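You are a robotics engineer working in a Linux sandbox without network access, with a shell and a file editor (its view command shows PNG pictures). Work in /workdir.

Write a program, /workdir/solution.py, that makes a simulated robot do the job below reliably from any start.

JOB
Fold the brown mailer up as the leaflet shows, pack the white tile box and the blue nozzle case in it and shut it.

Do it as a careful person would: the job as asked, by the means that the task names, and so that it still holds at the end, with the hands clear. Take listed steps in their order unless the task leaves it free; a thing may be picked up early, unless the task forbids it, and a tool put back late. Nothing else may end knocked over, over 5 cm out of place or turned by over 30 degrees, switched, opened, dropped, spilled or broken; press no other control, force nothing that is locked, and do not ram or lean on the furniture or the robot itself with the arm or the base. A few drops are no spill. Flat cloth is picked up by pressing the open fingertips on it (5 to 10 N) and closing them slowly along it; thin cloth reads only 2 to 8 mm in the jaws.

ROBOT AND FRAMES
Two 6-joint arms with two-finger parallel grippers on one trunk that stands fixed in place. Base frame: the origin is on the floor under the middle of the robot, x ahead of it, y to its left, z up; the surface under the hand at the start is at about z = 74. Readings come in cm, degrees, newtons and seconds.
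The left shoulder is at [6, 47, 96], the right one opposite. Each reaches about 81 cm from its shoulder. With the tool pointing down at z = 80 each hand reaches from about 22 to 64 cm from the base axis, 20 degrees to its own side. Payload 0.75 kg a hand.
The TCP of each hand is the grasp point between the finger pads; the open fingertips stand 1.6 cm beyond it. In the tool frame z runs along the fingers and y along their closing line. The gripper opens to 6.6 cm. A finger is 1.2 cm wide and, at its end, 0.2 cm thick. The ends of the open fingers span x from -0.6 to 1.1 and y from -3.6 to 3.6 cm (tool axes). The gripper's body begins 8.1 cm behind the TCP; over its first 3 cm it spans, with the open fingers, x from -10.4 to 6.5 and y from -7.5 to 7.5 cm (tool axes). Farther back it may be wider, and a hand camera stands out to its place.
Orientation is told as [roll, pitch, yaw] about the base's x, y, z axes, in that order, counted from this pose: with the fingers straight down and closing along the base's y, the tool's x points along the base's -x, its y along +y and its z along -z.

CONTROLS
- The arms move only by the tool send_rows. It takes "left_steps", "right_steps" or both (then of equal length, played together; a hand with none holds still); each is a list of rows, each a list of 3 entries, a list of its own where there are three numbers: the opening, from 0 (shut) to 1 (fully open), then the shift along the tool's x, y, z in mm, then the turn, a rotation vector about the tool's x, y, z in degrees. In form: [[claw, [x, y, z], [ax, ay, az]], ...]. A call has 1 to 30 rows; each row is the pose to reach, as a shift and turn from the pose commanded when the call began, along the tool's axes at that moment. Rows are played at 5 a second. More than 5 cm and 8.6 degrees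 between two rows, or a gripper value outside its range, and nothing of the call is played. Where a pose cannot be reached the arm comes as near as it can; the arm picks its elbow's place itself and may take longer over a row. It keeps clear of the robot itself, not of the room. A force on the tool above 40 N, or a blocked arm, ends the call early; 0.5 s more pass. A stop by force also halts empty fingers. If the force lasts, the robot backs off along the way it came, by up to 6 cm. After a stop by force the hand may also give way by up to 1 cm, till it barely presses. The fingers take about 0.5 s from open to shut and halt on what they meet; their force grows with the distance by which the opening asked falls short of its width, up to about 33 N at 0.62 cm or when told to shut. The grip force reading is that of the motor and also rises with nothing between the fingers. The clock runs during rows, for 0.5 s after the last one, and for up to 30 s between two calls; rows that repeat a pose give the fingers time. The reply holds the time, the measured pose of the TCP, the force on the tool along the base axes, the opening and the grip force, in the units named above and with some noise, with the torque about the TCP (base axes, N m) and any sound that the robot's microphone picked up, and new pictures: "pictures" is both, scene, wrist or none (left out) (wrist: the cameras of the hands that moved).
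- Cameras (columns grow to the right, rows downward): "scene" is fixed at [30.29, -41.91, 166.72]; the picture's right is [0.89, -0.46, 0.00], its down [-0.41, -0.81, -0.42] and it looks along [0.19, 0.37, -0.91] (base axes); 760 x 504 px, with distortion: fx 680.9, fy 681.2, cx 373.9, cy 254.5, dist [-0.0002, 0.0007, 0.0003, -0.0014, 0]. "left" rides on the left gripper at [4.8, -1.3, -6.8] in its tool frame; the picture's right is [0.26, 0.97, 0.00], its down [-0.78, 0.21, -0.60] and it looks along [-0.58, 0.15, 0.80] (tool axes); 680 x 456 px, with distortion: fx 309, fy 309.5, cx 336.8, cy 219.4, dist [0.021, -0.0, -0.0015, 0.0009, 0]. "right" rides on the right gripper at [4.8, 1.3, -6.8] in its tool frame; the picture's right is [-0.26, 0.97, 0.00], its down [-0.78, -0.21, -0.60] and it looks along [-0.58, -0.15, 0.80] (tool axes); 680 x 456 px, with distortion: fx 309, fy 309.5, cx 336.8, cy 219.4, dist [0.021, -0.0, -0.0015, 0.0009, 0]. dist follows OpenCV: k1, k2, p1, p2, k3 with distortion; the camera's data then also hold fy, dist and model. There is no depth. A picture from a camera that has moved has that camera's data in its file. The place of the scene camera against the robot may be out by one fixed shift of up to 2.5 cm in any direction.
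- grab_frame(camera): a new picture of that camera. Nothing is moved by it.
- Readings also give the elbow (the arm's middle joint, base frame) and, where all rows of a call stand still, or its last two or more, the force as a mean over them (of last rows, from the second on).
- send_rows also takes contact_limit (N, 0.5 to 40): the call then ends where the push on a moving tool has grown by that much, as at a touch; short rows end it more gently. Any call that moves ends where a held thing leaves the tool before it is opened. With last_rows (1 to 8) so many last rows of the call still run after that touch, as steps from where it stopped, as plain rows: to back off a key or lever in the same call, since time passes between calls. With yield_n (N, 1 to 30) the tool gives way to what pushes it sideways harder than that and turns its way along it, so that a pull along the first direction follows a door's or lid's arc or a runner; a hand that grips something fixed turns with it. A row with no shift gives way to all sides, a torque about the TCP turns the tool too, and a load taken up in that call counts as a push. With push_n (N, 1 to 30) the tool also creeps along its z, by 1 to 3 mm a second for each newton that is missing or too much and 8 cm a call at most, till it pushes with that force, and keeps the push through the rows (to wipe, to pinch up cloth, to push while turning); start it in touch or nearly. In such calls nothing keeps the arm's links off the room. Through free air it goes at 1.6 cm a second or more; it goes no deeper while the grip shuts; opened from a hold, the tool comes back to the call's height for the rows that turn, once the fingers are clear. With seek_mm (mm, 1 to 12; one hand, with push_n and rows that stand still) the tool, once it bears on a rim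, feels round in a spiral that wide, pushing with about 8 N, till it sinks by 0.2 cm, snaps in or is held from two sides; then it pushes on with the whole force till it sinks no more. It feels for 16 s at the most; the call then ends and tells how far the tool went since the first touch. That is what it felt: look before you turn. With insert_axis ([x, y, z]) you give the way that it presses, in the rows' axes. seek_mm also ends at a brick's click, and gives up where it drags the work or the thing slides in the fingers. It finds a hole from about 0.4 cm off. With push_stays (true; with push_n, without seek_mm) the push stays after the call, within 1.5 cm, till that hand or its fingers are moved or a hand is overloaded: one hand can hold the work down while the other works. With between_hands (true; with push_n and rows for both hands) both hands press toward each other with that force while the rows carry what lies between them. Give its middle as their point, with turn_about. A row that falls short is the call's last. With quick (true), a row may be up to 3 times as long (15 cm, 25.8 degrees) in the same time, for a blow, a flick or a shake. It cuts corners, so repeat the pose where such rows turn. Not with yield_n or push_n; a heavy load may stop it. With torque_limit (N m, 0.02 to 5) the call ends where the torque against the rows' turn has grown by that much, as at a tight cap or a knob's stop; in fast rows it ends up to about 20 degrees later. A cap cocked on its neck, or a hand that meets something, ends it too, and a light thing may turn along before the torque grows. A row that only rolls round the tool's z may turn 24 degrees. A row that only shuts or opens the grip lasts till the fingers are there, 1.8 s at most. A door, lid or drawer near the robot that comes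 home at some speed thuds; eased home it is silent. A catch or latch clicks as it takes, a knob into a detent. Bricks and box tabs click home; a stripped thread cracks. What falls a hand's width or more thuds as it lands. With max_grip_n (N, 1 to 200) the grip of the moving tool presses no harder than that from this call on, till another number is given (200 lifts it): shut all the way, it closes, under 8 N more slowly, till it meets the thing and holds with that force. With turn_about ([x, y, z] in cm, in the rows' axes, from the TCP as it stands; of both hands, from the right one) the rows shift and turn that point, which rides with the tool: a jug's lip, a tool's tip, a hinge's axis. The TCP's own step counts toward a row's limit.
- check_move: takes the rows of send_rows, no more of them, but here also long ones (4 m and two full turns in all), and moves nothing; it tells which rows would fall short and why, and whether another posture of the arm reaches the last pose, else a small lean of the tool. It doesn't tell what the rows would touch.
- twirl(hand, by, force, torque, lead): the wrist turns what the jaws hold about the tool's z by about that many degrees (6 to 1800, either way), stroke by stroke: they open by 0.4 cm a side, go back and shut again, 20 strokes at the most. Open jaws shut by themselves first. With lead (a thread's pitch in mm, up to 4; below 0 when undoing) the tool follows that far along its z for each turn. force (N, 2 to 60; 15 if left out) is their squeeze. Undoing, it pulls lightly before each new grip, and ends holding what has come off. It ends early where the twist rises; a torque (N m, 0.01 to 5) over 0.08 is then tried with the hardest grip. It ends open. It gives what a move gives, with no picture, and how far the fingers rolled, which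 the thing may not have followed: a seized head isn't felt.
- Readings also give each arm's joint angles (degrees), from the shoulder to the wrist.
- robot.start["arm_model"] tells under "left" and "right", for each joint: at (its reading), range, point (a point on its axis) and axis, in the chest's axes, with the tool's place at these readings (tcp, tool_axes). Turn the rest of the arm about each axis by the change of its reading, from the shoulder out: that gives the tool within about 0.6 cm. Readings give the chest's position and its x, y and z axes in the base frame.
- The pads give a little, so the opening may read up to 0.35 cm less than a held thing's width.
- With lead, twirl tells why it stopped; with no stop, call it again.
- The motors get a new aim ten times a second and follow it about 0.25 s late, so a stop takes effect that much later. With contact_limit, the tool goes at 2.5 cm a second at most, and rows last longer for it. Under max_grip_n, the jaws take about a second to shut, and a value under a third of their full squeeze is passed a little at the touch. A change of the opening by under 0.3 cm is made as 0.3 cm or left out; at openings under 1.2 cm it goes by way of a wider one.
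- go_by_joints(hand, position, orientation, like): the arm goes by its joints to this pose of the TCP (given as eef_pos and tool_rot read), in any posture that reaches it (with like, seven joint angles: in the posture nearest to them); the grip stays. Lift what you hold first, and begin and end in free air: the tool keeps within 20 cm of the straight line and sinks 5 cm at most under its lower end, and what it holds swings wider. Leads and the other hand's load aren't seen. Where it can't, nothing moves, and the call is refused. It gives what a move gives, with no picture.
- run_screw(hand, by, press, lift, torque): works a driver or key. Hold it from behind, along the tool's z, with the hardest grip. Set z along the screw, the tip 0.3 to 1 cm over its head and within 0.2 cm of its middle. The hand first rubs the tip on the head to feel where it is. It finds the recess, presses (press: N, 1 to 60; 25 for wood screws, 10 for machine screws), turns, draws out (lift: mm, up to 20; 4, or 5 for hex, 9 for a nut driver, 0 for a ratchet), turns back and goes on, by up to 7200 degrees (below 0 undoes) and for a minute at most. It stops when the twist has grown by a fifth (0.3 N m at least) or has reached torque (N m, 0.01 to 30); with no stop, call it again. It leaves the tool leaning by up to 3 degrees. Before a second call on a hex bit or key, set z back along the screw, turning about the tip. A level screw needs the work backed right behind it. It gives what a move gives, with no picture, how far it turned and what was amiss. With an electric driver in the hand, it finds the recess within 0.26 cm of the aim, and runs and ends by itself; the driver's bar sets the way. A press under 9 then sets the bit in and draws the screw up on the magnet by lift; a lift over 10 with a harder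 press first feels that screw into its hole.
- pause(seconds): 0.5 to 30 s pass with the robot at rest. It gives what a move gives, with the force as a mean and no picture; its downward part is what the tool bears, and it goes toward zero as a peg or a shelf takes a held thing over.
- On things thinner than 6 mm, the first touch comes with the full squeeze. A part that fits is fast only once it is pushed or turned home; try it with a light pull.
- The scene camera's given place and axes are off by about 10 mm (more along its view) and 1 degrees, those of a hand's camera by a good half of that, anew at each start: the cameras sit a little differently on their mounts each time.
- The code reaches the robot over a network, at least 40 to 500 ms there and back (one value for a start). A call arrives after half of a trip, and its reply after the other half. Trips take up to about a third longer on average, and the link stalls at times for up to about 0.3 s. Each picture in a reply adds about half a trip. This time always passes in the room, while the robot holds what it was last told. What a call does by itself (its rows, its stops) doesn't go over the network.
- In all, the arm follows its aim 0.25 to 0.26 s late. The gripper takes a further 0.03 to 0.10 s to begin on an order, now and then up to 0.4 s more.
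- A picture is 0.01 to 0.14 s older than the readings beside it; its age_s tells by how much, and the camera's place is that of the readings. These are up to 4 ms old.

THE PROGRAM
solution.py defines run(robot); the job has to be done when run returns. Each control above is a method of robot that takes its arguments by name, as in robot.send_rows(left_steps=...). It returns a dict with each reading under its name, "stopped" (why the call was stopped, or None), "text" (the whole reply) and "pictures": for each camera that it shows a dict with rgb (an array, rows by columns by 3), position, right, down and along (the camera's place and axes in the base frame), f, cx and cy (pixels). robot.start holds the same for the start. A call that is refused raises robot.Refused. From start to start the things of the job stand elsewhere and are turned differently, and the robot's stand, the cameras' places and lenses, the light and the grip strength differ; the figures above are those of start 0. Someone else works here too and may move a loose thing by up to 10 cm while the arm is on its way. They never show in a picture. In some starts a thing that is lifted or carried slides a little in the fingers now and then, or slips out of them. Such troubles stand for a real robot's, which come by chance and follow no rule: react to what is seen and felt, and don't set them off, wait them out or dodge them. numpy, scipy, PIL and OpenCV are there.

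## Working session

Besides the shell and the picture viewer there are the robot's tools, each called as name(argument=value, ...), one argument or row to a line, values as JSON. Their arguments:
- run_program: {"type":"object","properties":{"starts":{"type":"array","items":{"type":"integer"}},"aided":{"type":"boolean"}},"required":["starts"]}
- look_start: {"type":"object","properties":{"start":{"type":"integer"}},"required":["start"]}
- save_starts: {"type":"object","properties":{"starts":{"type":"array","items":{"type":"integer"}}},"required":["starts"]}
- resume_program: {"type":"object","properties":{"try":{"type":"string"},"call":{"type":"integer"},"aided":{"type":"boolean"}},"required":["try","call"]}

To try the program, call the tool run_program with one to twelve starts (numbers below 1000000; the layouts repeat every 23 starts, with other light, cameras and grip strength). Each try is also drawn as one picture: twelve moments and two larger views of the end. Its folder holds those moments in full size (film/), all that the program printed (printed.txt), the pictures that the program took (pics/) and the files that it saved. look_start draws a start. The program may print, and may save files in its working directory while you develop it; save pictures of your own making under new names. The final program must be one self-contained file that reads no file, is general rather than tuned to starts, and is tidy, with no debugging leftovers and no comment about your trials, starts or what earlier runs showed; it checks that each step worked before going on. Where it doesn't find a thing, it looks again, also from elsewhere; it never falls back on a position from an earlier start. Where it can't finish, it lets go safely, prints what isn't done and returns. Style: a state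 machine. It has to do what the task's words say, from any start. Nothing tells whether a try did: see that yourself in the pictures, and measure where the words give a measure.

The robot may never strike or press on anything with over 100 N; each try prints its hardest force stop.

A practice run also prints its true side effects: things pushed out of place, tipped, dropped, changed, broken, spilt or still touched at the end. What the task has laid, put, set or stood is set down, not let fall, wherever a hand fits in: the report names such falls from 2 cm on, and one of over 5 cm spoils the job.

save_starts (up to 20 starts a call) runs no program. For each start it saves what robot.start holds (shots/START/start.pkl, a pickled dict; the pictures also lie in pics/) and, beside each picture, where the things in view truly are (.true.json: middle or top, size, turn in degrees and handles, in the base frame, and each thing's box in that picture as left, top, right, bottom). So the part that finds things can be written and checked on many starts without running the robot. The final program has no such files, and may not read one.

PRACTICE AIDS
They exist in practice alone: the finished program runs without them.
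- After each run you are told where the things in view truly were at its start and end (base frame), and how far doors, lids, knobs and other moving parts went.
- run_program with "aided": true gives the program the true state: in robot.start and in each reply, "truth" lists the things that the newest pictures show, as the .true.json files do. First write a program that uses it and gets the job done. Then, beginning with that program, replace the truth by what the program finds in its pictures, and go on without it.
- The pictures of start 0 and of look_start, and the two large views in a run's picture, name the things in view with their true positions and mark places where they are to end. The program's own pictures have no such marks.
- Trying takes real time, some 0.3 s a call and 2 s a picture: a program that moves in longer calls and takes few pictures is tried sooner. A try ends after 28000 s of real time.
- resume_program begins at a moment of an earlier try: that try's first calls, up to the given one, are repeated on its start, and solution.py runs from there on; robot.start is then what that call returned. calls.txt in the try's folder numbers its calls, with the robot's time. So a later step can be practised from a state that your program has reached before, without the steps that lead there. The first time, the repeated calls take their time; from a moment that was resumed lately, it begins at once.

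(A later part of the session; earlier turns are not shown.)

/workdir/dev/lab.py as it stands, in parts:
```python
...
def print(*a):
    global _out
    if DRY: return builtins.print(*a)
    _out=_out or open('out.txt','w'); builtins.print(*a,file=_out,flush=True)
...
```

```bash
cd /workdir; cut -c1-200 runs/055_start0/out.txt
```

```text
LOOK #91 p0   err[-0.4 -0. ] -0 mis[0]  (0.1s)
VARIANT 0 10 70 7 0.1 0.05
#96 down                         finger[-11.08  -4.76   0.28] low0.08 lean9.3 F[ -6. -11.  10.] wall=0.0 err[-0.4 -0. ] -0
#97 pushed                       finger[-10.61  -4.72   0.25] low0.05 lean9.7 F[-14.  -7.  12.] wall=-0.0 err[-0.4 -0. ] -0
  pic 1
#100 rise 0.10                    finger[-10.61  -4.74   0.27] low0.07 lean9.7 F[-14.  -4.  -2.] wall=0.1 err[-0.4 -0. ] -0
#101 rise 0.20                    finger[-10.62  -4.75   0.3 ] low0.10 lean9.5 F[-10.   2.  -5.] wall=0.2 err[-0.4 -0. ] -0
#102 rise 0.30                    finger[-10.62  -4.75   0.36] low0.16 lean9.4 F[-12.   1.  -9.] wall=0.7 err[-0.4 -0. ] -0
#103 rise 0.40                    finger[-10.63  -4.76   0.41] low0.21 lean9.3 F[-12.   3. -10.] wall=1.1 err[-0.4 -0. ] -0
#104 rise 0.50                    finger[-10.63  -4.75   0.54] low0.34 lean9.3 F[-11.   3. -10.] wall=2.2 err[-0.4 -0. ] -0
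#105 rise 0.60                    finger[-10.61  -4.77   0.58] low0.38 lean9.4 F[-6.  9. -9.] wall=2.9 err[-0.4 -0. ] -0
#106 rise 0.70                    finger[-10.59  -4.77   0.65] low0.45 lean9.6 F[ -5.  10. -11.] wall=3.5 err[-0.4 -0. ] -0
#107 rise 0.80                    finger[-10.58  -4.76   0.71] low0.51 lean9.6 F[ -7.   8. -11.] wall=4.2 err[-0.4 -0. ] -0
#108 rise 0.90                    finger[-10.6   -4.76   0.82] low0.62 lean9.6 F[ -7.   9. -11.] wall=5.0 err[-0.4 -0. ] -0
#109 rise 1.00                    finger[-10.59  -4.76   0.93] low0.73 lean9.6 F[ -7.   8. -11.] wall=6.0 err[-0.4 -0. ] -0
VARIANT 0 10 88 7 0.1 0.05
#116 down                         finger[-11.29  -4.88   0.11] low0.09 lean10.0 F[-3. -6.  7.] wall=0.3 err[-0.4 -0. ] 0
#117 pushed                       finger[-10.61  -4.88   0.1 ] low0.09 lean12.0 F[-22. -13.   9.] wall=0.0 err[-0.5 -0.1] 0
  pic 4
#120 rise 0.10                    finger[-10.54  -4.89   0.17] low0.16 lean12.0 F[-19. -10.   0.] wall=0.8 err[-0.5 -0.1] -1
#121 rise 0.20                    finger[-10.55  -4.89   0.19] low0.19 lean12.0 F[-16.  -2.  -5.] wall=1.0 err[-0.5 -0.1] -1
#122 rise 0.30                    finger[-10.54  -4.91   0.21] low0.21 lean12.0 F[-16.  -2.  -7.] wall=1.2 err[-0.5 -0.1] -1
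#123 rise 0.40                    finger[-10.55  -4.89   0.25] low0.25 lean12.0 F[-12.   7.  -8.] wall=1.5 err[-0.5 -0.1] -1
#124 rise 0.50                    finger[-10.54  -4.88   0.3 ] low0.30 lean12.0 F[-10.  12.  -9.] wall=1.8 err[-0.5 -0.1] -1
#125 rise 0.60                    finger[-10.53  -4.86   0.43] low0.43 lean12.0 F[-12.  10. -10.] wall=3.2 err[-0.5 -0.1] -1
#126 rise 0.70                    finger[-10.5   -4.86   0.54] low0.53 lean12.1 F[-12.   8. -10.] wall=4.0 err[-0.5 -0.1] -1
#127 rise 0.80                    finger[-10.5   -4.88   0.69] low0.68 lean12.1 F[-13.   8. -10.] wall=5.6 err[-0.5 -0.1] -1
#128 rise 0.90                    finger[-10.48  -4.85   0.76] low0.75 lean12.1 F[-12.   8. -10.] wall=6.2 err[-0.5 -0.1] -1
#129 rise 1.00                    finger[-10.51  -4.86   0.87] low0.86 lean12.1 F[-12.   8.  -9.] wall=7.1 err[-0.5 -0.1] -1
VARIANT 0 3 88 7 0.1 0.05
#134 down                         finger[-11.27  -4.75   0.1 ] low0.08 lean3.1 F[-1. -0.  5.] wall=-0.0 err[-0.4 -0. ] -1
#135 pushed                       finger[-10.69  -4.9    0.1 ] low0.09 lean4.7 F[-22. -11.   9.] wall=-0.0 err[-0.4 -0. ] -1
  pic 7
#138 rise 0.10                    finger[-10.66  -4.92   0.11] low0.09 lean4.8 F[-18.  -3.   3.] wall=-0.0 err[-0.4 -0. ] -1
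#139 rise 0.20                    finger[-10.64  -4.95   0.12] low0.11 lean4.9 F[-18.  -6.  -2.] wall=0.1 err[-0.4 -0. ] -1
#140 rise 0.30                    finger[-10.64  -4.96   0.15] low0.14 lean4.9 F[-15.  -1.  -6.] wall=0.3 err[-0.4 -0. ] -1
#141 rise 0.40                    finger[-10.62  -4.97   0.18] low0.17 lean4.9 F[-12.   5.  -8.] wall=0.6 err[-0.4 -0. ] -1
#142 rise 0.50                    finger[-10.61  -4.97   0.2 ] low0.19 lean4.9 F[-13.   4.  -9.] wall=0.8 err[-0.4 -0. ] -1
#143 rise 0.60                    finger[-10.61  -4.96   0.3 ] low0.29 lean4.9 F[-13.   6.  -9.] wall=1.7 err[-0.4 -0. ] -1
#144 rise 0.70                    finger[-10.6   -4.97   0.33] low0.32 lean4.9 F[-13.   6.  -9.] wall=2.0 err[-0.4 -0. ] -1
#145 rise 0.80                    finger[-10.61  -4.98   0.42] low0.41 lean4.9 F[-13.   5.  -9.] wall=3.1 err[-0.4 -0. ] -1
#146 rise 0.90                    finger[-10.59  -4.97   0.57] low0.56 lean4.9 F[-13.   5. -10.] wall=4.3 err[-0.4 -0. ] -1
#147 rise 1.00                    finger[-10.56  -4.98   0.68] low0.68 lean5.0 F[-13.   3.  -9.] wall=5.4 err[-0.4 -0. ] -1
VARIANT 0 10 88 7 0.35 0.05
#151 down                         finger[-11.11  -4.84   0.11] low0.08 lean10.2 F[-2. -3.  6.] wall=0.3 err[-0.3 -0. ] -0
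#152 pushed                       finger[-10.7   -4.86   0.08] low0.07 lean11.4 F[-22. -14.   8.] wall=0.3 err[-0.3 -0. ] -0
  pic 10
#155 risen                        finger[-10.49  -4.97   0.85] low0.84 lean12.2 F[-13.   3.  -9.] wall=7.3 err[-0.5 -0. ] -1
VARIANT 0 10 70 7 0.35 0.05
#160 down                         finger[-11.33  -4.93   0.28] low0.08 lean9.3 F[ -7. -11.  12.] wall=0.1 err[-0.4 -0. ] -1
#161 pushed                       finger[-10.62  -4.77   0.27] low0.06 lean9.9 F[-16.  -8.  13.] wall=0.0 err[-0.4 -0. ] -1
  pic 13
#164 risen                        finger[-10.64  -4.82   0.96] low0.76 lean9.6 F[ -7.   3. -11.] wall=6.3 err[-0.4 -0. ] -1
== END #166 230.8s FRONT tries {}  cpu 3 rss 127 19:14
```

```bash
cd /workdir; for r in 2 9 4; do echo START $r; awk '/^== BACK/{f=1} /^== LEFT_SIDE/{f=0} f' runs/051_start$r/out.txt | grep -v '^LOOK\|!!' | python3 -c "
import sys,re
last=None
for l in sys.stdin:
    m=re.match(r' #(\d+) \d+s (\S+)',l)
    if not m: print(l[:30].strip()); continue
    a=' '.join(re.findall(r'(?<= )(?:B|L|rBE|lBE|F)=-?\d+\??',l))
    if a!=last: print(m[1],m[2][:22],a)
    last=a
" | grep -v 'take_wall\|pinch\|slip\|press_base'; done
```

```text
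START 2
== BACK #117 198s 17:16 F=87
118 raise_back:325 F=87
122 raise_back:327 F=132
123 raise_back:328 F=67
128 raise_back:341 F=67 B=5
130 follow:377<raise_back: F=67 B=19
131 follow:377<raise_back: F=67 B=36 L=-2
132 follow:377<raise_back: F=67 B=51 L=-11
133 follow:377<raise_back: F=67 B=64 L=-22
134 follow:377<raise_back: F=67 B=81 L=-37
135 follow:377<raise_back: F=67 B=97 L=-51
136 follow:377<raise_back: F=67 B=105 L=-57
137 follow:377<raise_back: F=67 B=124 L=-80
138 raise_back:357 F=67 B=66 L=-38
139 raise_back:358 F=67 B=56 L=-35
141 inspect:123<raise_back F=67? B=56? L=-35?
== RIGHT_EARS #144 245s 17:19
153 fold_back_ear:406<fold F=87 B=53 L=-35?
154 fold_back_ear:407<fold F=87 B=53 L=-35
155 fold_back_ear:409<fold rBE=118 F=87 B=48 L=-35
156 fold_back_ear:410<fold rBE=59 F=87 B=48 L=-35?
159 flatten_ear:426<fold_e rBE=59 F=88 B=48 L=-35?
160 flatten_ear:427<fold_e rBE=59 F=87 B=48 L=-35?
== LEFT_EARS #163 283s 17:21 r
172 fold_back_ear:407<fold rBE=59 F=90 B=48 L=-36
173 fold_back_ear:409<fold rBE=59 lBE=122 F=90 B=48 L=-36
174 fold_back_ear:410<fold rBE=59 lBE=62 F=90 B=48 L=-36?
178 flatten_ear:427<fold_e rBE=59 lBE=62 F=89 B=48 L=-36?
START 9
== BACK #117 217s 17:17 F=82
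118 raise_back:325 F=82
122 raise_back:327 F=134
123 raise_back:328 F=69
128 raise_back:341 F=69 B=4
130 follow:377<raise_back: F=69 B=17 L=2
131 follow:377<raise_back: F=69 B=35 L=-2
132 follow:377<raise_back: F=69 B=49 L=-8
133 follow:377<raise_back: F=69 B=62 L=-14
134 follow:377<raise_back: F=69 B=77 L=-26
135 follow:377<raise_back: F=69 B=92 L=-38
136 follow:377<raise_back: F=69 B=103 L=-46
137 follow:377<raise_back: F=69 B=128 L=-83
138 raise_back:357 F=69 B=68 L=-40
139 raise_back:358 F=69 B=59 L=-39
140 raise_back:359 F=69 B=58 L=-39
141 inspect:123<raise_back F=69? B=58? L=-39?
== RIGHT_EARS #144 268s 17:20
150 fold_back_ear:406<fold F=87 B=56 L=-39?
151 fold_back_ear:407<fold F=87 B=56 L=-39
152 fold_back_ear:409<fold rBE=14 F=94 B=95 L=-40
153 fold_back_ear:410<fold rBE=6 F=91 B=59 L=-40?
155 flatten_ear:424<fold_e rBE=6 F=90 B=59 L=-40?
156 flatten_ear:426<fold_e rBE=6 F=89 B=57 L=-40?
158 inspect:123<fold_ears: rBE=6? F=89 B=57 L=-38
== LEFT_EARS #160 304s 17:22 r
170 fold_back_ear:409<fold rBE=6? F=90 lBE=114 B=51 L=-38
171 fold_back_ear:410<fold rBE=6 F=90 lBE=58 B=51 L=-38?
START 4
== BACK #118 188s 17:16 F=86
119 raise_back:325 F=86
123 raise_back:327 F=132
124 raise_back:328 F=67
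129 raise_back:341 F=67 B=4
131 follow:377<raise_back: F=67 B=17
132 follow:377<raise_back: F=67 B=35 L=-3
133 follow:377<raise_back: F=67 B=49 L=-10
134 follow:377<raise_back: F=67 B=63 L=-22
135 follow:377<raise_back: F=67 B=80 L=-37
136 follow:377<raise_back: F=67 B=96 L=-51
137 follow:377<raise_back: F=67 B=109 L=-62
138 follow:377<raise_back: F=67 B=130 L=-88
139 raise_back:357 F=67 B=68 L=-43
140 raise_back:358 F=67 B=59 L=-40
142 inspect:123<raise_back F=67? B=59? L=-40?
== RIGHT_EARS #145 233s 17:19
151 fold_back_ear:406<fold F=88 B=56 L=-40?
152 fold_back_ear:407<fold F=88 B=56 L=-40
153 fold_back_ear:409<fold F=90 rBE=113 B=53 L=-40?
154 fold_back_ear:410<fold F=90 rBE=56 B=52 L=-40?
157 flatten_ear:426<fold_e F=89 rBE=56 B=52 L=-40?
== LEFT_EARS #161 265s 17:21 F
170 fold_back_ear:407<fold F=89 rBE=56 B=52 L=-41
171 fold_back_ear:409<fold F=89 rBE=56 lBE=119 B=50 L=-41
172 fold_back_ear:410<fold F=89 rBE=56 lBE=59 B=50 L=-41?
175 flatten_ear:426<fold_e F=90 rBE=56 lBE=59 B=50 L=-41?
176 flatten_ear:427<fold_e F=89 rBE=56 lBE=59 B=50 L=-41?
```

```bash
cd /workdir; grep -A22 '^== RIGHT_EARS' runs/051_start9/out.txt | cut -c1-230 | head -26; grep 'LOOK #14[0-9]' runs/051_start9/out.txt | head -2; echo; grep -A12 '^== RIGHT_EARS' runs/051_start4/out.txt | cut -c1-230 | tail -7; cat dev/pic.py dev/ov.py | head -60
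```

```text
== RIGHT_EARS #144 268s 17:20 F=69? B=58? L=-39? lW=17
 #145 275s take_wall:165<fold_ears:386 |l[-7.7  4.8  9.4] d[0.3 0.  0.4] F[  5 -13  -5] w3.3 |err[-0.2  0.2] 0 F=69 B=58 L=-39? lW=17
LOOK #146 p51 take_wall:166<fold_ears:386  err[-0.3  0.2] 0 mis[0] F=69/69 B=58/58 L=-38 lW=18/17 (0.1s)
 #147 278s take_wall:168<fold_ears:386 |l[-5.5  4.6  4.1] d[ 0.5 -0.2  0.5] F[-5  7  4] w1.3 |err[-0.6  0.2] 1 F=69 B=58 L=-39 lW=17
 #148 280s pinch:134<pinch_wall:154 |l[-5.4  4.5  4.2] d[ 0.6 -0.3  0.6] F[-2  5  5] w0.25 |err[-0.3  0.3] 0 F=80 B=56 L=-39 lW=17
 #149 282s pinch_wall:155<take_wall:169 |l[-5.   4.5  4.2] d[-0.4 -0.3  0.4] F[-4  1 13] w0.26 |err[-0.2  0.3] 1 F=86 B=56 L=-39 lW=17
 #150 284s fold_back_ear:406<fold_ears:389 |r[  8.5 -13.4   5.1] d[0.3 0.3 0.2] F[1 0 4] w0.0 |err[-0.2  0.3] 1 F=87 B=56 L=-39? lW=17?
 #151 285s fold_back_ear:407<fold_ears:389 |r[  8.5 -10.4   2.5] d[0.3 0.4 0.4] F[-8 -4  4] w0.0 |err[-0.2  0.3] 1 F=87 B=56 L=-39 lW=17?
 #152 289s fold_back_ear:409<fold_ears:389 |r[ 5.8 -8.1  4.5] d[ 2.7 -1.7  0.4] F[ -6 -11   4] w0.0 |err[-0.7 -0.3] -3 tilt5 rBE=14 F=94 B=95 L=-40 lW=17?
 #153 291s fold_back_ear:410<fold_ears:389 |r[  5.3 -12.8   6.5] d[0.2 0.4 0.4] F[ 9  5 -8] w0.0 |err[-0.3  0. ] 0 rBE=6 F=91 B=59 L=-40? lW=17?
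 #154 293s flatten_ear:423<fold_ears:391 |r[ -6.4 -10.4   8.6] d[-0.4  0.5  0.3] F[ 7  8 -6] w0.0 |err[-0.3  0. ] 0 rBE=6 F=91 B=59 L=-40? lW=17?
 #155 295s flatten_ear:424<fold_ears:391 |r[ -6.2 -10.5   3.9] d[-0.1  0.3  0.1] F[3 2 3] w0.0 |err[-0.3  0. ] 0 rBE=6 F=90 B=59 L=-40? lW=17?
 #156 300s flatten_ear:426<fold_ears:391 |l[-4.3  4.9  4.1] d[0.3 0.1 0.3] F[-9  6 15] w0.26 |r[-3.5 -4.6  3.9] d[-0.6  0.6  0. ] F[13  7 -3] w0.0 |err[-0.3  0.2] 4 rBE=6 F=89 rFE=172 B=57 L=-40? lW=17?
 #157 302s flatten_ear:427<fold_ears:391 |l[-4.4  4.8  4.1] d[0.2 0.  0.3] F[-2  3 14] w0.26 |r[-1.6 -6.3  8.6] d[-0.2  0.4  0.3] F[ 1  1 -7] w0.0 |err[-0.3  0.2] 4 rBE=6 F=89 rFE=93 B=57 L=-40? lW=17?
 #158 304s inspect:123<fold_ears:392 |r[  2.9 -13.4  19.6] d[-0.1  0.7  0.5] F[ 1  1 -6] w6.6 |err[-0.3  0.2] 4 rBE=6? F=89 rFE=93 B=57 L=-38 lW=17
LOOK #160 p52 inspect:124<fold_ears:392 r err[-0.2  0.3] 1 mis[0, 0] F=89/89 B=57/57 L=-38/-38 lW=18/17 rFE=80/93! rBE=55 (0.6s)
== LEFT_EARS #160 304s 17:22 rBE=6? F=89 rFE=93 B=57 L=-38 lW=17
 #161 311s take_wall:165<fold_ears:386 |r[-5.4 -4.5  9.6] d[-0.5  0.3 -0. ] F[ 8 10 -4] w3.3 |err[-0.2  0.3] 1 rBE=6 F=89 rFE=93 B=57 L=-38? lW=17
LOOK #162 p54 take_wall:166<fold_ears:386  err[-0.2  0.3] 1 mis[0] F=88/89 B=57/57 L=-38 lW=19/17 rFE=80/93! rBE=55/6! (0.1s)
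 #163 315s take_wall:168<fold_ears:386 |r[-5.1 -4.6  3.8] d[-0.3  0.2 -0.1] F[0 0 4] w1.3 |err[-0.2  0.3] 1 rBE=6 F=89 rFE=93 B=57 L=-38? lW=17?
 #164 316s pinch:134<pinch_wall:154 |r[-5.  -4.7  3.7] d[-0.3  0.1 -0.1] F[-1  0  3] w0.21 |err[-0.1  0.4] 2 rBE=6 F=88 rFE=93 B=57 L=-38? lW=17?
 #165 318s pinch_wall:155<take_wall:169 |r[-5.  -4.7  3.7] d[-0.3  0.1 -0.1] F[-5 -6 13] w0.22 |err[-0.1  0.4] 2 rBE=6 F=89 rFE=93 B=57 L=-38? lW=17?
 #166 320s leave_wall:182<pinch_wall:157 |l[-4.8  4.3  4.2] d[ 0.3 -0.1  0.3] F[-2  1  2] w2.66 |err[-0.1  0.4] 1 rBE=6 F=89 rFE=93 B=57 L=-38? lW=17?
LOOK #144 p48 inspect:124<raise_back:362 lr err[-0.2  0.2] 0 mis[0, 1, 1] F=69 B=58 L=-39 lW=18/17 (0.8s)
LOOK #146 p51 take_wall:166<fold_ears:386  err[-0.3  0.2] 0 mis[0] F=69/69 B=58/58 L=-38 lW=18/17 (0.1s)

 #151 247s fold_back_ear:406<fold_ears:389 |r[  8.3 -13.6   4.8] d[ 0.1  0.1 -0.1] F[2 0 2] w0.0 |err[ 0.3 -0. ] 1 F=88 B=56 L=-40? lW=17?
 #152 248s fold_back_ear:407<fold_ears:389 |r[  8.4 -10.4   2.3] d[0.2 0.4 0.3] F[-6 -4  5] w0.0 |err[ 0.3 -0. ] 1 F=88 B=56 L=-40 lW=17?
 #153 252s fold_back_ear:409<fold_ears:389 |r[ 3.4 -6.   4.4] d[0.3 0.4 0.4] F[-7 -6  5] w0.0 |err[-0.3 -0.5] -3 F=90 rBE=113 B=53 L=-40? lW=17?
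 #154 254s fold_back_ear:410<fold_ears:389 |r[  5.1 -13.    6.3] d[0.1 0.2 0.2] F[ 8  4 -7] w0.0 |err[-0.3 -0.5] -3 F=90 rBE=56 B=52 L=-40? lW=17?
 #155 255s flatten_ear:423<fold_ears:391 |r[ -6.4 -10.5   8.3] d[-0.4  0.3 -0. ] F[ 5  6 -5] w0.0 |err[-0.3 -0.5] -2 F=90 rBE=56 B=52 L=-40? lW=17?
 #156 256s flatten_ear:424<fold_ears:391 |r[ -6.3 -10.6   3.9] d[-0.2  0.3  0. ] F[1 2 4] w0.0 |err[-0.3 -0.5] -2 F=90 rBE=56 B=52 L=-40? lW=17?
 #157 261s flatten_ear:426<fold_ears:391 |l[-4.4  4.8  4.1] d[0.2 0.  0.3] F[-5  1 16] w0.22 |r[-3.4 -4.9  3.7] d[-0.5  0.3 -0.1] F[13  7 -3] w0.0 |err[-0.2 -0.1] 3 F=89 rBE=56 rFE=172 B=52 L=-40? lW=17?
"""pic.py run n n ... [run n ...]: montage of the program's pictures by the log's p-number"""
import sys,glob,cv2,numpy as np,os
W=int(os.environ.get('W',4)); w=1500//W; h=w*2//3; ims=[]
for a in sys.argv[1:]:
    if 'start' in a: run=a; F=[x for x in sorted(glob.glob(f'/workdir/runs/{run}/pics/*.png')) if not os.path.basename(x).startswith('000')]; continue
    x=F[int(a)]; im=cv2.imread(x)
    if 'scene' not in x: im=cv2.rotate(im,cv2.ROTATE_180)
    elif os.environ.get('CROP'): x0,y0,cw=map(int,os.environ['CROP'].split(',')); im=im[y0:y0+cw*2//3,x0:x0+cw]
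    im=cv2.resize(im,(w,h),interpolation=cv2.INTER_AREA if im.shape[1]>w else cv2.INTER_CUBIC); cv2.putText(im,f'{run[4:]} p{a}',(4,16),0,.5,(0,0,255),1); ims.append(im)
while len(ims)%W: ims.append(ims[0]*0)
cv2.imwrite('/tmp/a.png',np.vstack([np.hstack(ims[i:i+W]) for i in range(0,len(ims),W)]))
"""overlay: ov.py run n [n...]: the looks at these calls, seen (red) and truth (green)"""
import sys; sys.path.insert(0,'/workdir/dev')
from lab import *
print=builtins.print
def true_mailer(r):
    m=copy.deepcopy(r['seen']); m.angles.update(r['A']); return m
def draw(v,ms,w=500):
    lens=np.vstack([np.c_[np.diag(v.focal),v.middle],EZ]); im=cv2.resize(v.rgb[...,::-1],None,fx=2,fy=2)
    for e in v.edges: cv2.circle(im,tuple(np.round(2*e).astype(int)),1,(255,255,0),-1)
    for m,c in ms:
        for P in m.polygons():
            px,d=v.project(P)
            if d.min()>1: cv2.polylines(im,[np.round(2*px).astype(np.int32)],True,c,1,cv2.LINE_AA)
    if v.camera=='scene':
        c=np.round(2*v.project(ms[0][0].origin+vec(5,0,3))[0]).astype(int); im=cv2.getRectSubPix(im,(600,400),(float(c[0]),float(c[1])))
    else: im=cv2.rotate(im,cv2.ROTATE_180)
    return cv2.resize(im,(w,w*2//3),interpolation=cv2.INTER_AREA)
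if __name__=='__main__':
    ims=[]
    for a in sys.argv[1:]:
        if 'start' in a: run=a; R=pickle.load(open(f'/workdir/runs/{run}/records.pkl','rb')); continue
        r=[r for r in R if r['n']==int(a) and r['kind']=='look'][0]
        for m in r['views']:
            im=draw(load_view(run,m),[(r['seen'],(0,0,255))],int(os.environ.get('W',500))); cv2.putText(im,f"{run} #{a} {m['camera']}",(3,14),0,.45,(0,255,255),1); ims.append(im)
    n=1500//ims[0].shape[1]
    while len(ims)%n: ims.append(ims[0]*0)
    cv2.imwrite('/tmp/a.png',np.vstack([np.hstack(ims[i:i+n]) for i in range(0,len(ims),n)]))
```

```bash
cd /workdir; cat src/c_vision.py
```

```text
# ------------------------------------------------------------------ vision

CARD_WARMTH = .125


def disc(radius):
    return cv2.getStructuringElement(cv2.MORPH_ELLIPSE, (2 * int(radius) + 1,) * 2)


def grid(middle, reach, step, height):
    """Points of a level square, rows along x and columns along y."""
    span = np.arange(-round(reach / step), round(reach / step) + 1) * step
    x, y = np.meshgrid(middle[0] + span, middle[1] + span, indexing="ij")
    return np.stack([x, y, np.full_like(x, height)], -1)


class View:
    """A picture freed of distortion, sorted into card, table and neither, with its camera's pose."""

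    def __init__(self, picture, position, axes, play):
        self.position, self.axes, self.play = position, axes, play
        self.focal, self.middle = vec(picture["f"], picture["fy"]), vec(picture["cx"], picture["cy"])
        lens = np.vstack([np.c_[np.diag(self.focal), self.middle], EZ])
        rgb = cv2.undistort(picture["rgb"], lens, np.array(picture["dist"], float))
        red, green, blue = cv2.split(cv2.GaussianBlur(rgb.astype(np.float32), (0, 0), .8))
        total = red + green + blue + 20
        warmth, greenness = (red - blue) / total, (2 * green - red - blue) / total
        counts = np.histogram(warmth[total > 270], 50, (-.05, -.05 + 2 * CARD_WARMTH))[0]
        cast = -.05 + CARD_WARMTH * (np.argmax(np.convolve(counts[:25] + counts[25:], [1, 2, 1], "same")) + .5) / 25
        self.brown = (warmth - np.float32(cast)) / np.float32(CARD_WARMTH)
        neutral = (np.abs(self.brown) < .3) & (total > 270)
        lit = neutral | (np.abs(self.brown - 1) < .3)
        self.light = total / np.float32(np.percentile((total * (1 + .35 * self.brown))[lit], 85) if lit.any() else 500)
        self.green = greenness - np.float32(np.median(greenness[lit]) if lit.any() else 0)
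        self.card = (self.brown > .5) & (self.light > .25)
        self.table = (np.abs(self.brown) < .3) & (self.light > .55)
        self.votes = self.card.astype(np.float32) - self.table
        self.edges, self.normals = self.trace()

    def trace(self):
        """Points on the border between card and table, and the border's outward normals."""
        card = cv2.morphologyEx(self.card.astype(np.uint8), cv2.MORPH_OPEN, disc(1))
        beside_table = cv2.dilate(cv2.erode(self.table.astype(np.uint8), disc(1)), disc(4))
        rows, columns = np.nonzero((card > cv2.erode(card, disc(1))) & (beside_table > 0))
        smooth = cv2.GaussianBlur(self.brown, (0, 0), 1.2)
        slope = np.stack([cv2.Sobel(smooth, cv2.CV_32F, *order)[rows, columns] for order in ((1, 0), (0, 1))], 1)
        normals = -slope / (np.linalg.norm(slope, axis=1, keepdims=True) + 1e-9)
        points, across = np.c_[columns, rows], np.linspace(-2.5, 3.5, 13)
        if len(points):
            profile = self.sample(self.brown, points[:, None] + normals[:, None] * across[:, None])
            share = np.clip(profile / np.maximum(profile[:, :1], .6), 0, 1)
            points = points + normals * (across[0] + .5 * share.sum(1, keepdims=True) - .25)
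        return points[::2], normals[::2]

    def moved(self, change):
        other = copy.copy(self)
        other.position, other.axes = self.position + change[:3], rot(change[3:]) @ self.axes
        return other

    def project(self, points):
        """Pixels and depths of points; what lies behind the camera falls outside the picture."""
        seen = (points - self.position) @ self.axes
        depth = seen[..., 2:]
        return np.where(depth > 1, seen[..., :2] / np.maximum(depth, 1) * self.focal + self.middle, -9), depth[..., 0]

    @staticmethod
    def sample(image, pixels):
        return cv2.remap(image.astype(np.float32), pixels.astype(np.float32), None, cv2.INTER_LINEAR)

    def at(self, image, points):
        return self.sample(image, self.project(points)[0])

    def scale(self, point):
        """Pixels to the centimetre at a point."""
        return self.focal[0] / max(norm(point - self.position), 15)

    def silhouette(self, polygons):
        mask = np.zeros(self.card.shape, np.uint8)
        for polygon in polygons:
            seen = (polygon - self.position) @ self.axes
            if seen[:, 2].min() < 1:
                kept = []
                for a, b in zip(seen, np.roll(seen, -1, 0)):
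                    if a[2] >= 1:
                        kept.append(a)
                    if (a[2] >= 1) != (b[2] >= 1):
                        kept.append(a + (b - a) * (1 - a[2]) / (b[2] - a[2]))
                seen = np.reshape(kept, (-1, 3))
            if len(seen):
                pixels = seen[:, :2] / seen[:, 2:] * self.focal + self.middle
                cv2.fillPoly(mask, [np.round(8 * pixels).astype(np.int32)], 1, shift=3)
        return mask


def sample_outlines():
    """Evenly spaced points on every panel's outline: panel number, point, direction and outward normal."""
    samples = []
    for number, corners in enumerate(CORNERS):
        following = np.roll(corners, -1, 0)
        winding = np.sign(np.cross(corners, following)[:, 2].sum())
        for a, b in zip(corners, following):
            count = round(norm(b - a) / .3)
            samples += [(number, a + (b - a) * (i + .5) / count, unit(b - a), winding * np.cross(unit(b - a), EZ))
                        for i in range(count)]
    return [np.array(column) for column in zip(*samples)]


def lineage(name):
    return [name] + lineage(PANELS[name].parent) if name else []


CREASES = list(PANELS)[1:]
CORNERS = [np.array([(x, y, CARD / 2) for x, y in panel.outline]) for panel in PANELS.values()]
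OWNER, POINTS, ALONG, OUTWARD = sample_outlines()
MOVED_BY = np.array([[crease in lineage(name) for crease in CREASES] for name in PANELS])


class Mailer:
    """What is known of the mailer: its pose, its crease angles and how uncertain each angle is."""

    def __init__(self, origin, yaw):
        self.origin, self.axes = origin, rot(yaw * EZ)
        self.angles = dict.fromkeys(CREASES, 0.0)
        self.doubt = dict.fromkeys(CREASES, .01)

    def __getitem__(self, crease):
        return self.angles[crease]

    @property
    def yaw(self):
        return heading(self.axes[:, 0])

    def expect(self, crease, angle, doubt):
        self.angles[crease], self.doubt[crease] = angle, doubt

    def changed(self, change):
        """A copy that is shifted, turned and folded by this much."""
        other = copy.copy(self)
        other.origin, other.axes = self.origin + change[:3], rot(change[3:6]) @ self.axes
        other.angles = {crease: self[crease] + more for crease, more in zip(CREASES, change[6:])}
        return other

    def poses(self):
        return [(self.axes @ R, self.axes @ t + self.origin) for R, t in fold(self.angles).values()]

    def polygons(self):
        return [corners @ R.T + t for corners, (R, t) in zip(CORNERS, self.poses())]

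    def cover(self, views):
        """Square centimetres of card less those of table that the model covers in the pictures."""
        polygons = self.polygons()
        return sum(view.votes[view.silhouette(polygons) > 0].sum() / view.scale(self.origin) ** 2 for view in views)

    def misfit(self, view):
        """Square centimetres of table that a picture shows well inside the model's outline."""
        scale = view.scale(self.origin)
        inside = cv2.distanceTransform(view.silhouette(self.polygons()), cv2.DIST_L2, 3) / scale
        return np.sum(view.table & (inside > .5)) / scale ** 2

    def search(self, view, reach, turn):
        """Slide and turn the outline over a picture to where it fits best. Tells the share of it that is seen."""
        step, size = .5, 30
        ground = grid(self.origin, reach + size, step, self.origin[2])
        votes = view.at(view.votes, ground)
        fits = []
        for angle in np.arange(-turn, turn + 1, 3):
            shape = np.zeros((2 * round(size / step) + 1,) * 2, np.uint8)
            for polygon in self.changed(np.r_[ZERO, angle * EZ, np.zeros(len(CREASES))]).polygons():
                rays = polygon - view.position
                shadow = view.position + rays * (self.origin[2] - view.position[2]) / rays[:, 2:] - self.origin
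                cv2.fillPoly(shape, [np.round(8 * (shadow[:, 1::-1] + size) / step).astype(np.int32)], 1, shift=3)
            scores = cv2.matchTemplate(votes, 2 * shape.astype(np.float32) - cv2.dilate(shape, disc(4)), cv2.TM_CCORR)
            place = np.unravel_index(scores.argmax(), scores.shape)
            fits.append((scores[place] / (2 * shape.sum()), angle, *(np.array(place) * step - reach)))
        share, angle, x, y = max(fits)
        self.origin, self.axes = self.origin + vec(x, y, 0), rot(angle * EZ) @ self.axes
        return share

    def scan(self, views):
        """Try each uncertain crease over its likely range and keep the angle that explains the pictures best."""
        change = np.zeros(6 + len(CREASES))
        loose = [(6 + i, self.doubt[crease]) for i, crease in enumerate(CREASES) if self.doubt[crease] > 9]
        for index, doubt in loose * 2:
            def merit(more):
                change[index] = more
                return self.changed(change).cover(views) - (more / doubt) ** 2
            change[index] = max(np.linspace(-3, 3, 19) * doubt, key=merit)
        return change

    def residuals(self, view, gate):
        """How far the border in a picture lies from the model's outline, with slopes and weights."""
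        poses = self.poses()
        R, t = (np.array(part)[OWNER] for part in zip(*poses))
        points, along, outward = (np.einsum("nij,nj->ni", R, v) for v in (POINTS, ALONG, OUTWARD))
        points += t
        normals = np.cross(points - view.position, along)
        normals *= np.sign(np.sum(normals * outward, 1, keepdims=True)) / np.linalg.norm(normals, axis=1, keepdims=True)
        points += R[:, :, 2] * np.sign(np.sum(normals * R[:, :, 2], 1, keepdims=True)) * CARD / 2
        pixels, depth = view.project(points)
        free = view.at(1 - view.silhouette(self.polygons()), (points + .35 * normals)[None])[0] > .9
        shown = np.flatnonzero(free & (depth > 3))
        if not len(shown) or not len(view.edges):
            return np.zeros(0), np.zeros((0, 12 + len(CREASES))), np.zeros(0)
        flat = (normals[shown] @ view.axes)[:, :2]
        flat /= np.linalg.norm(flat, axis=1, keepdims=True) + 1e-9
        reach = (gate + .15) * view.scale(self.origin) + 1
        distance, nearest = cKDTree(np.c_[pixels[shown], flat * reach]).query(np.c_[view.edges, view.normals * reach])
        matched, i = distance < reach, shown[nearest[distance < reach]]
        P, n, size = points[i], normals[i], depth[i] / view.focal[0]
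        rays = np.c_[(view.edges[matched] - view.middle) / view.focal, np.ones(len(i))] @ view.axes.T * depth[i, None]
        miss = np.sum(n * (P - view.position - rays), 1)
        creases = [np.cross(P - Q @ (panel.hinge + EZ * CARD / 2) - s, n) @ (Q @ np.cross(panel.out, EZ))
                   for panel, (Q, s) in list(zip(PANELS.values(), poses))[1:]]
        slopes = np.c_[n, np.radians(np.cross(P - self.origin, n)), np.radians(creases).T * MOVED_BY[OWNER[i]],
                       -n, -np.radians(np.cross(rays, n))]
        noise = np.maximum(.04 + .3 * size, gate / 6)
        return miss, slopes, size / noise ** 2 / (1 + (3 * miss / gate) ** 2)

    def adjust(self, views, pose_doubt, start=None):
        """Fit pose, creases and cameras to the borders in the pictures. Gives their changes and the information."""
        own = 6 + len(CREASES)
        prior = np.concatenate([pose_doubt, list(self.doubt.values())] + [view.play for view in views]) ** -2.0
        change = np.zeros(len(prior))
        if start is not None:
            change[:own] = start
        for gate in (3, 2.2, 1.6, 1.2, .9, .7, .5, .4, .3, .3, .3):
            information, pull = np.diag(prior), -prior * change
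            for k, view in enumerate(views):
                used = np.r_[:own, own + 6 * k:own + 6 * k + 6]
                miss, slopes, weights = self.changed(change).residuals(view.moved(change[used[own:]]), gate)
                information[np.ix_(used, used)] += slopes.T * weights @ slopes
                pull[used] -= slopes.T * weights @ miss
            change += np.linalg.solve(information, pull)
        return change, information

    def observe(self, views, shift, turn):
        """The mailer as the pictures show it, if it has moved by about this shift and turn."""
        pose_doubt = vec(shift, shift, .03, .5, .5, turn)
        start = self.scan(views)
        if start.any():
            moved = self.adjust(views, pose_doubt, start)[0]
            start = np.r_[moved[:6], self.changed(np.r_[moved[:6], 0 * start[6:]]).scan(views)[6:]]
        change, information = self.adjust(views, pose_doubt, start)
        seen = self.changed(change)
        seen.doubt = dict(zip(CREASES, np.sqrt(np.diag(np.linalg.inv(information)))[6:]))
        seen.origin[2], seen.axes = self.origin[2], rot(seen.yaw * EZ)
        return seen
```

```bash
cd /workdir; W=750 python3 dev/ov.py 051_start9 160; cp /tmp/a.png /tmp/b.png; W=500 python3 dev/ov.py 051_start4 161 051_start2 163 051_start9 162; python3 -c "
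import cv2,numpy as np
a=cv2.imread('/tmp/b.png');b=cv2.imread('/tmp/a.png');cv2.imwrite('/tmp/a.png',np.vstack([a,b]))"
```

```text
(no output)
```

View /tmp/a.png

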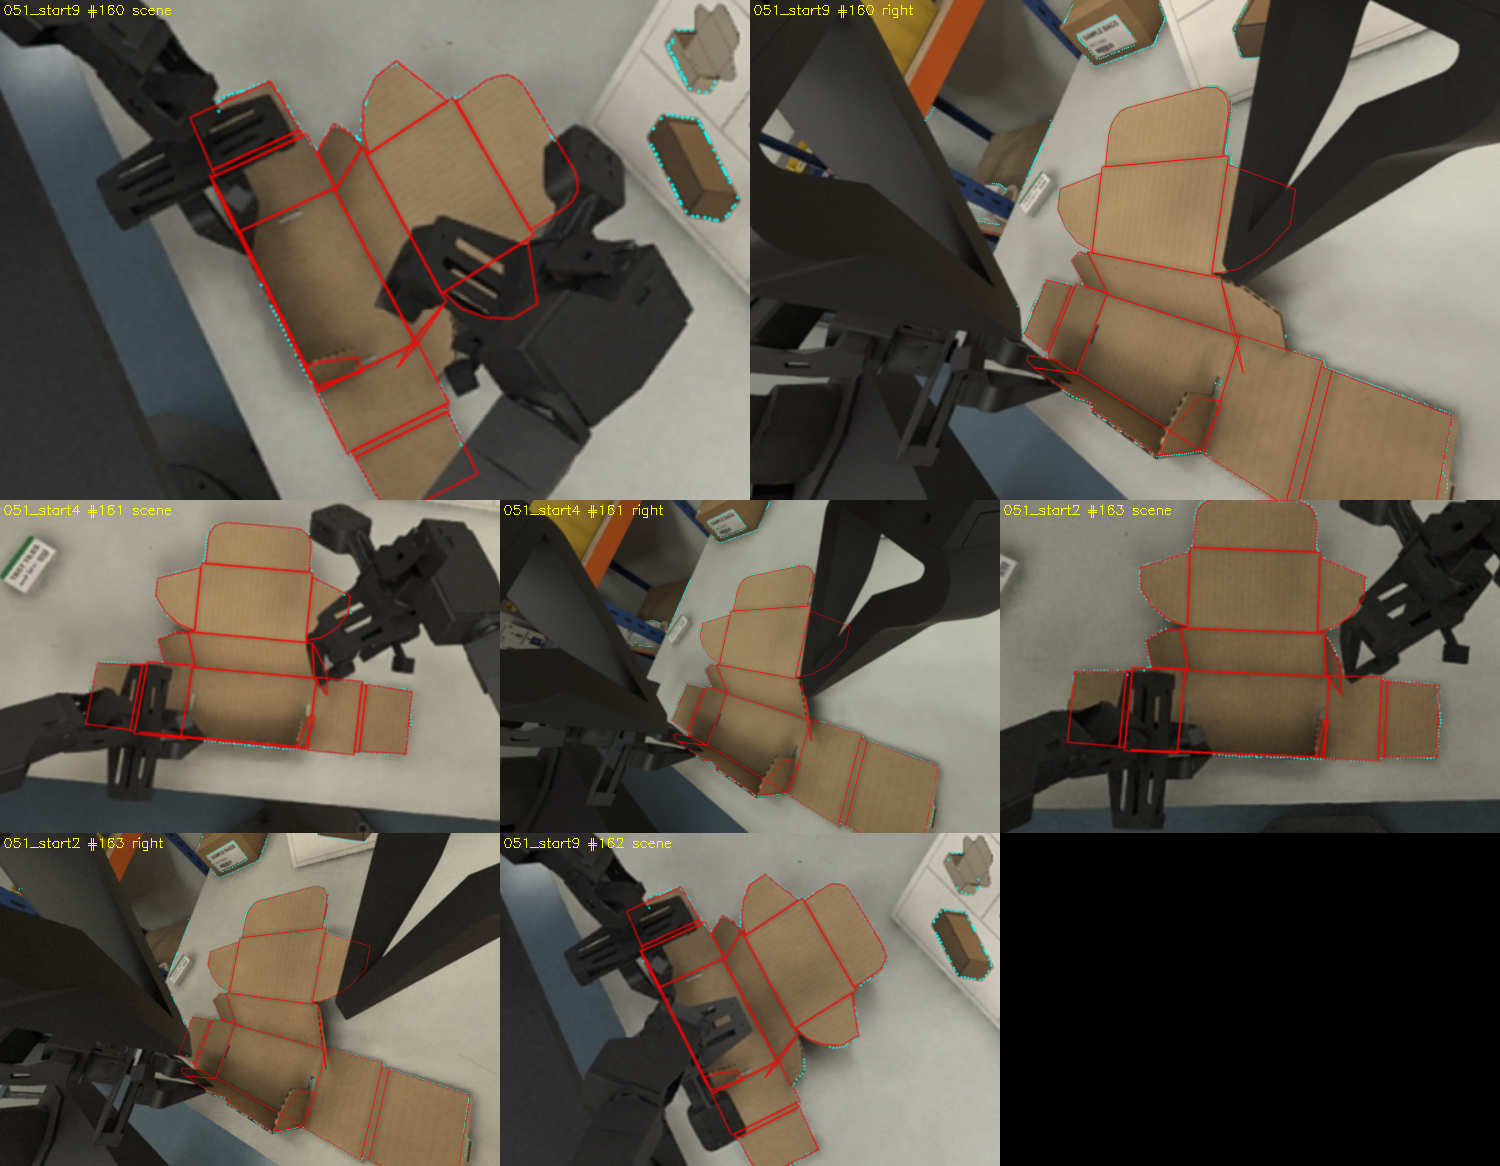

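```bash
cd /workdir; awk '/^== LEFT_SIDE/{n++} n==2' runs/051_start2/out.txt | sed -E 's/ rBE=[0-9?]+| rFE=[0-9?]+| lW=[0-9?]+| L=-[0-9?]+//g' | cut -c1-215; awk '/^== LEFT_SIDE/{n++} n==1' runs/051_start2/out.txt | tail -3 | cut -c1-250
```

```text
== LEFT_SIDE #228 401s 17:29 lI=67 lP=39 lO=51 lFE=88 lBE=62 F=65 B=49?
 #229 410s take_wall:165<fold_side:433 |r[-6.3 -4.8  9.4] d[-0.2  0.  -0.1] F[ 7 10 -5] w3.41 |err[0.9 0. ] 0 tilt21 lI=67 lP=39 lO=51 lFE=88 lBE=62 F=65 B=49
LOOK #230 p64 take_wall:166<fold_side:433  err[1.1 0.1] -1 tilt21 mis[3] F=89/65! B=37/49! lFE=81/88! lBE=56/62 lO=43/51! lP=30/39! lI=42/67!/85/59 (1.0s)
 #231 414s take_wall:168<fold_side:433 |r[-5.3 -4.9  3.5] d[-0.1 -0.1 -0.3] F[1 2 3] w1.3 |err[0.5 0. ] -3 tilt2 lI=67 lP=39 lO=51 lFE=88 lBE=62? F=65 B=49
 #232 416s pinch:134<pinch_wall:154 |r[-5.3 -4.9  3.5] d[-0.1 -0.1 -0.3] F[1 1 3] w0.2 |err[1.2 0.3] -1 lI=67 lP=39 lO=51 lFE=88 lBE=61 F=82 B=48
 #233 418s pinch_wall:155<take_wall:169 |r[-4.9 -5.   3.4] d[-0.3 -0.2 -0.4] F[-6 -6 13] w0.2 |err[1.3 0.3] 0 lI=67 lP=39 lO=51 lFE=88 lBE=61 F=90 B=48
 #234 420s fold_side:449 |l[ 0.2 18.4  9.1] d[-0.2 -0.1  0.3] F[12 -3 -7] w5.96 |err[1.3 0.3] 0 lI=67 lP=39 lO=51 lFE=88 lBE=61 F=90 B=48
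 #235 422s fold_side:450 |l[ 0.3 14.   5.6] d[-0.2 -0.2  0.4] F[-8  5  5] w5.96 |err[1.3 0.3] -1 lI=67 lP=39 lO=51 lFE=88 lBE=61 F=90 B=48
 #236 424s fold_side:455 |l[0.5 8.5 5.2] d[ 0.  -0.1  0.4] F[-9  6  4] w5.96 |r[-5.1 -5.2  3.4] d[-0.3 -0.4 -0.4] F[5 8 5] w0.2 |err[1.4 0.5] -1 lI=71 lP=42 lO=55 lFE=88 lBE=62 F=87 B=48
 #237 426s fold_side:455 |l[0.7 7.2 4.5] d[ 0.2 -0.5  1.2] F[-12  12  14] w5.7 |r[-4.9 -5.3  3.4] d[-0.2 -0.5 -0.4] F[-6 -8 16] w0.2 |err[1.4 0.5] -1 lI=83 lP=36 lO=65 lFE=149 lBE=71 F=90 B=48
 #238 427s fold_side:455 |l[1.2 6.8 4.9] d[ 0.8 -0.2  1.6] F[-10  13  19] w5.13 |r[-4.5 -5.4  3.4] d[ 0.1 -0.6 -0.4] F[-4 -5 14] w0.22 |err[1.  0.8] 1 lI=112 lP=4 lO=70 lFE=157 lBE=75 F=92 B=48
 #239 428s fold_side:455 |l[1.2 6.7 5.2] d[ 0.8 -0.8  2.5] F[-15  16  23] w5.02 |r[-4.5 -5.4  3.4] d[ 0.1 -0.6 -0.4] F[-4 -7 16] w0.22 |err[1.  0.8] 1 lI=128 lP=-14 lO=73 lFE=157 lBE=77 F=92 B=48
 #240 430s rock:471<latch:473 |l[1.4 6.8 5.7] d[ 1.  -1.1  2.8] F[-11  15  22] w5.43 |err[0.9 0.8] 2 lI=114 lP=2 lO=73 lFE=157 lBE=77 F=92 B=48
 #241 432s rock:471<latch:477 |l[1.5 7.  5.6] d[ 1.1 -0.6  2.7] F[ 3 -3 16] w4.4 |err[0.9 0.8] 2 lI=123 lP=-9 lO=74 lFE=156 lBE=78 F=92 B=48
 #242 434s rock:471<latch:477 |l[1.6 7.1 5.5] d[ 1.1 -0.5  2.6] F[ 0  1 14] w3.65 |err[0.9 0.8] 2 lI=136 lP=-24 lO=76 lFE=154 lBE=79 F=92 B=48
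 #243 436s rock:471<latch:477 |l[1.8 7.2 5.8] d[ 1.3 -0.4  2.9] F[-15  20  26] w3.96 |err[0.8 0.9] 2 lI=118 lP=-3 lO=75 lFE=156 lBE=79 F=92 B=48
 #244 438s rock:471<latch:477 |l[1.7 7.1 6.1] d[ 1.3 -0.8  3.2] F[-13  16  26] w4.09 |err[0.8 0.9] 2 lI=110 lP=6 lO=76 lFE=156 lBE=79 F=92 B=48
 #245 440s rock:471<latch:477 |l[1.8 7.2 5.9] d[ 1.4 -0.4  3. ] F[ 1  1 20] w3.08 |err[0.8 0.9] 2 lI=123 lP=-9 lO=79 lFE=156 lBE=81 F=92 B=48
 #246 441s rock:471<latch:477 |l[1.9 7.3 5.8] d[ 1.4 -0.3  2.9] F[ 3  2 20] w2.55 |err[0.8 0.9] 2 lI=139 lP=-29 lO=81 lFE=155 lBE=83 F=92 B=48
  !! 247 ['stopped in row 5 (left hand): the force on the tool passed its limit at 40 N (the readings are from after the stop); the commanded pose is now the measured one']
 #247 443s rock:471<latch:477 |l[1.8 7.  5.8] d[ 1.4 -0.6  2.9] F[ 8 -9  0] w3.08 |err[0.7 0.9] 1 lI=109 lP=6 lO=81 lFE=144 lBE=83 F=90 B=48
TROUBLE a move was cut short (stopped in row 5 (left hand): the force on the tool passed its limit at 40 N (the readings are from after the stop); the commanded pose is now the measured one) at ['fold_side:456', 'la
Could not fold and lock the left side wall: a move was cut short (stopped in row 5 (left hand): the force on the tool passed its limit at 40 N (the readings are from after the stop); the commanded pose is now the me
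 #248 444s withdraw:195<let_go:94 |l[2.  7.5 5.7] d[ 0.2  0.4 -0.1] F[-1  1 -2] w4.07 |err[0.6 0.9] 1 lI=107 lP=10 lO=72 lFE=91 lBE=76 F=90 B=48
 #249 446s withdraw:196<let_go:94 |l[ 2.   8.8 12.5] d[0.4 0.6 0.5] F[-1  0 -7] w4.07 |err[0.7 0.8] 1 lI=78 lP=4 lO=52 lFE=91 lBE=62 F=90 B=48
 #250 447s withdraw:195<let_go:94 |r[-4.6 -5.1  3.5] d[-0.2  0.3  0.1] F[-2 -2  0] w1.19 |err[0.  0.8] 0 tilt5 lI=78 lP=4 lO=51 lFE=91 lBE=62 F=69 B=48
 #251 449s withdraw:196<let_go:94 |r[-4.8 -6.9 12.5] d[-0.5  0.4  0.5] F[ 1  1 -7] w1.19 |err[0.8 1.3] 1 tilt22 lI=78 lP=4 lO=51 lFE=91 lBE=62 F=65 B=48
 #252 454s inspect:123<let_go:100 |l[ 3.1 15.  19.2] d[0.2 0.8 0.2] F[-11   4  -2] w6.56 |r[  2.7 -13.4  19.7] d[-0.2  0.7  0.6] F[-9 -6  0] w6.6 |err[0.8 1.3] 1 tilt22 lI=78 lP=4 lO=51 lFE=91 lBE=62 F=65 B=48?
LOOK #255 p65 inspect:124<let_go:100 lr err[0.8 0. ] 0 tilt22 mis[19, 7, 6] F=83/65! B=27 lFE=73/91! lBE=29/62! lO=81/51! lP=22/4! lI=15/78!/85/59 (6.5s)
 #224 397s withdraw:196<let_go:94 |r[-4.9 -6.9 12.1] d[-0.2  0.2  0.1] F[ 1  1 -7] w1.19 |err[1.1 0.8] 0 tilt23 lI=67 lP=39 lO=51 lFE=88 rBE=59 rFE=85 lBE=62 F=65 B=49 L=-36? lW=17?
 #225 401s inspect:123<let_go:100 |l[ 3.  14.4 19. ] d[ 0.1  0.3 -0. ] F[-10   6   0] w6.56 |r[  3.  -13.6  19.6] d[0.  0.5 0.4] F[-10  -5  -1] w6.6 |err[1.1 0.8] 0 tilt23 lI=67 lP=39 lO=51 lFE=88 rBE=59 rFE=85 lBE=62 F=65 B=49? L=-36? lW=17
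LOOK #228 p61 inspect:124<let_go:100 lr err[0.7 0. ] 0 tilt23 mis[31, 33, 5] F=81/65! B=27 L=-38 lFE=81/88! lBE=60/62 lW=18/17 lO=38/51! lP=42/39 lI=54/67! rFE=81/85 rBE=60/59 (3.4s)
```

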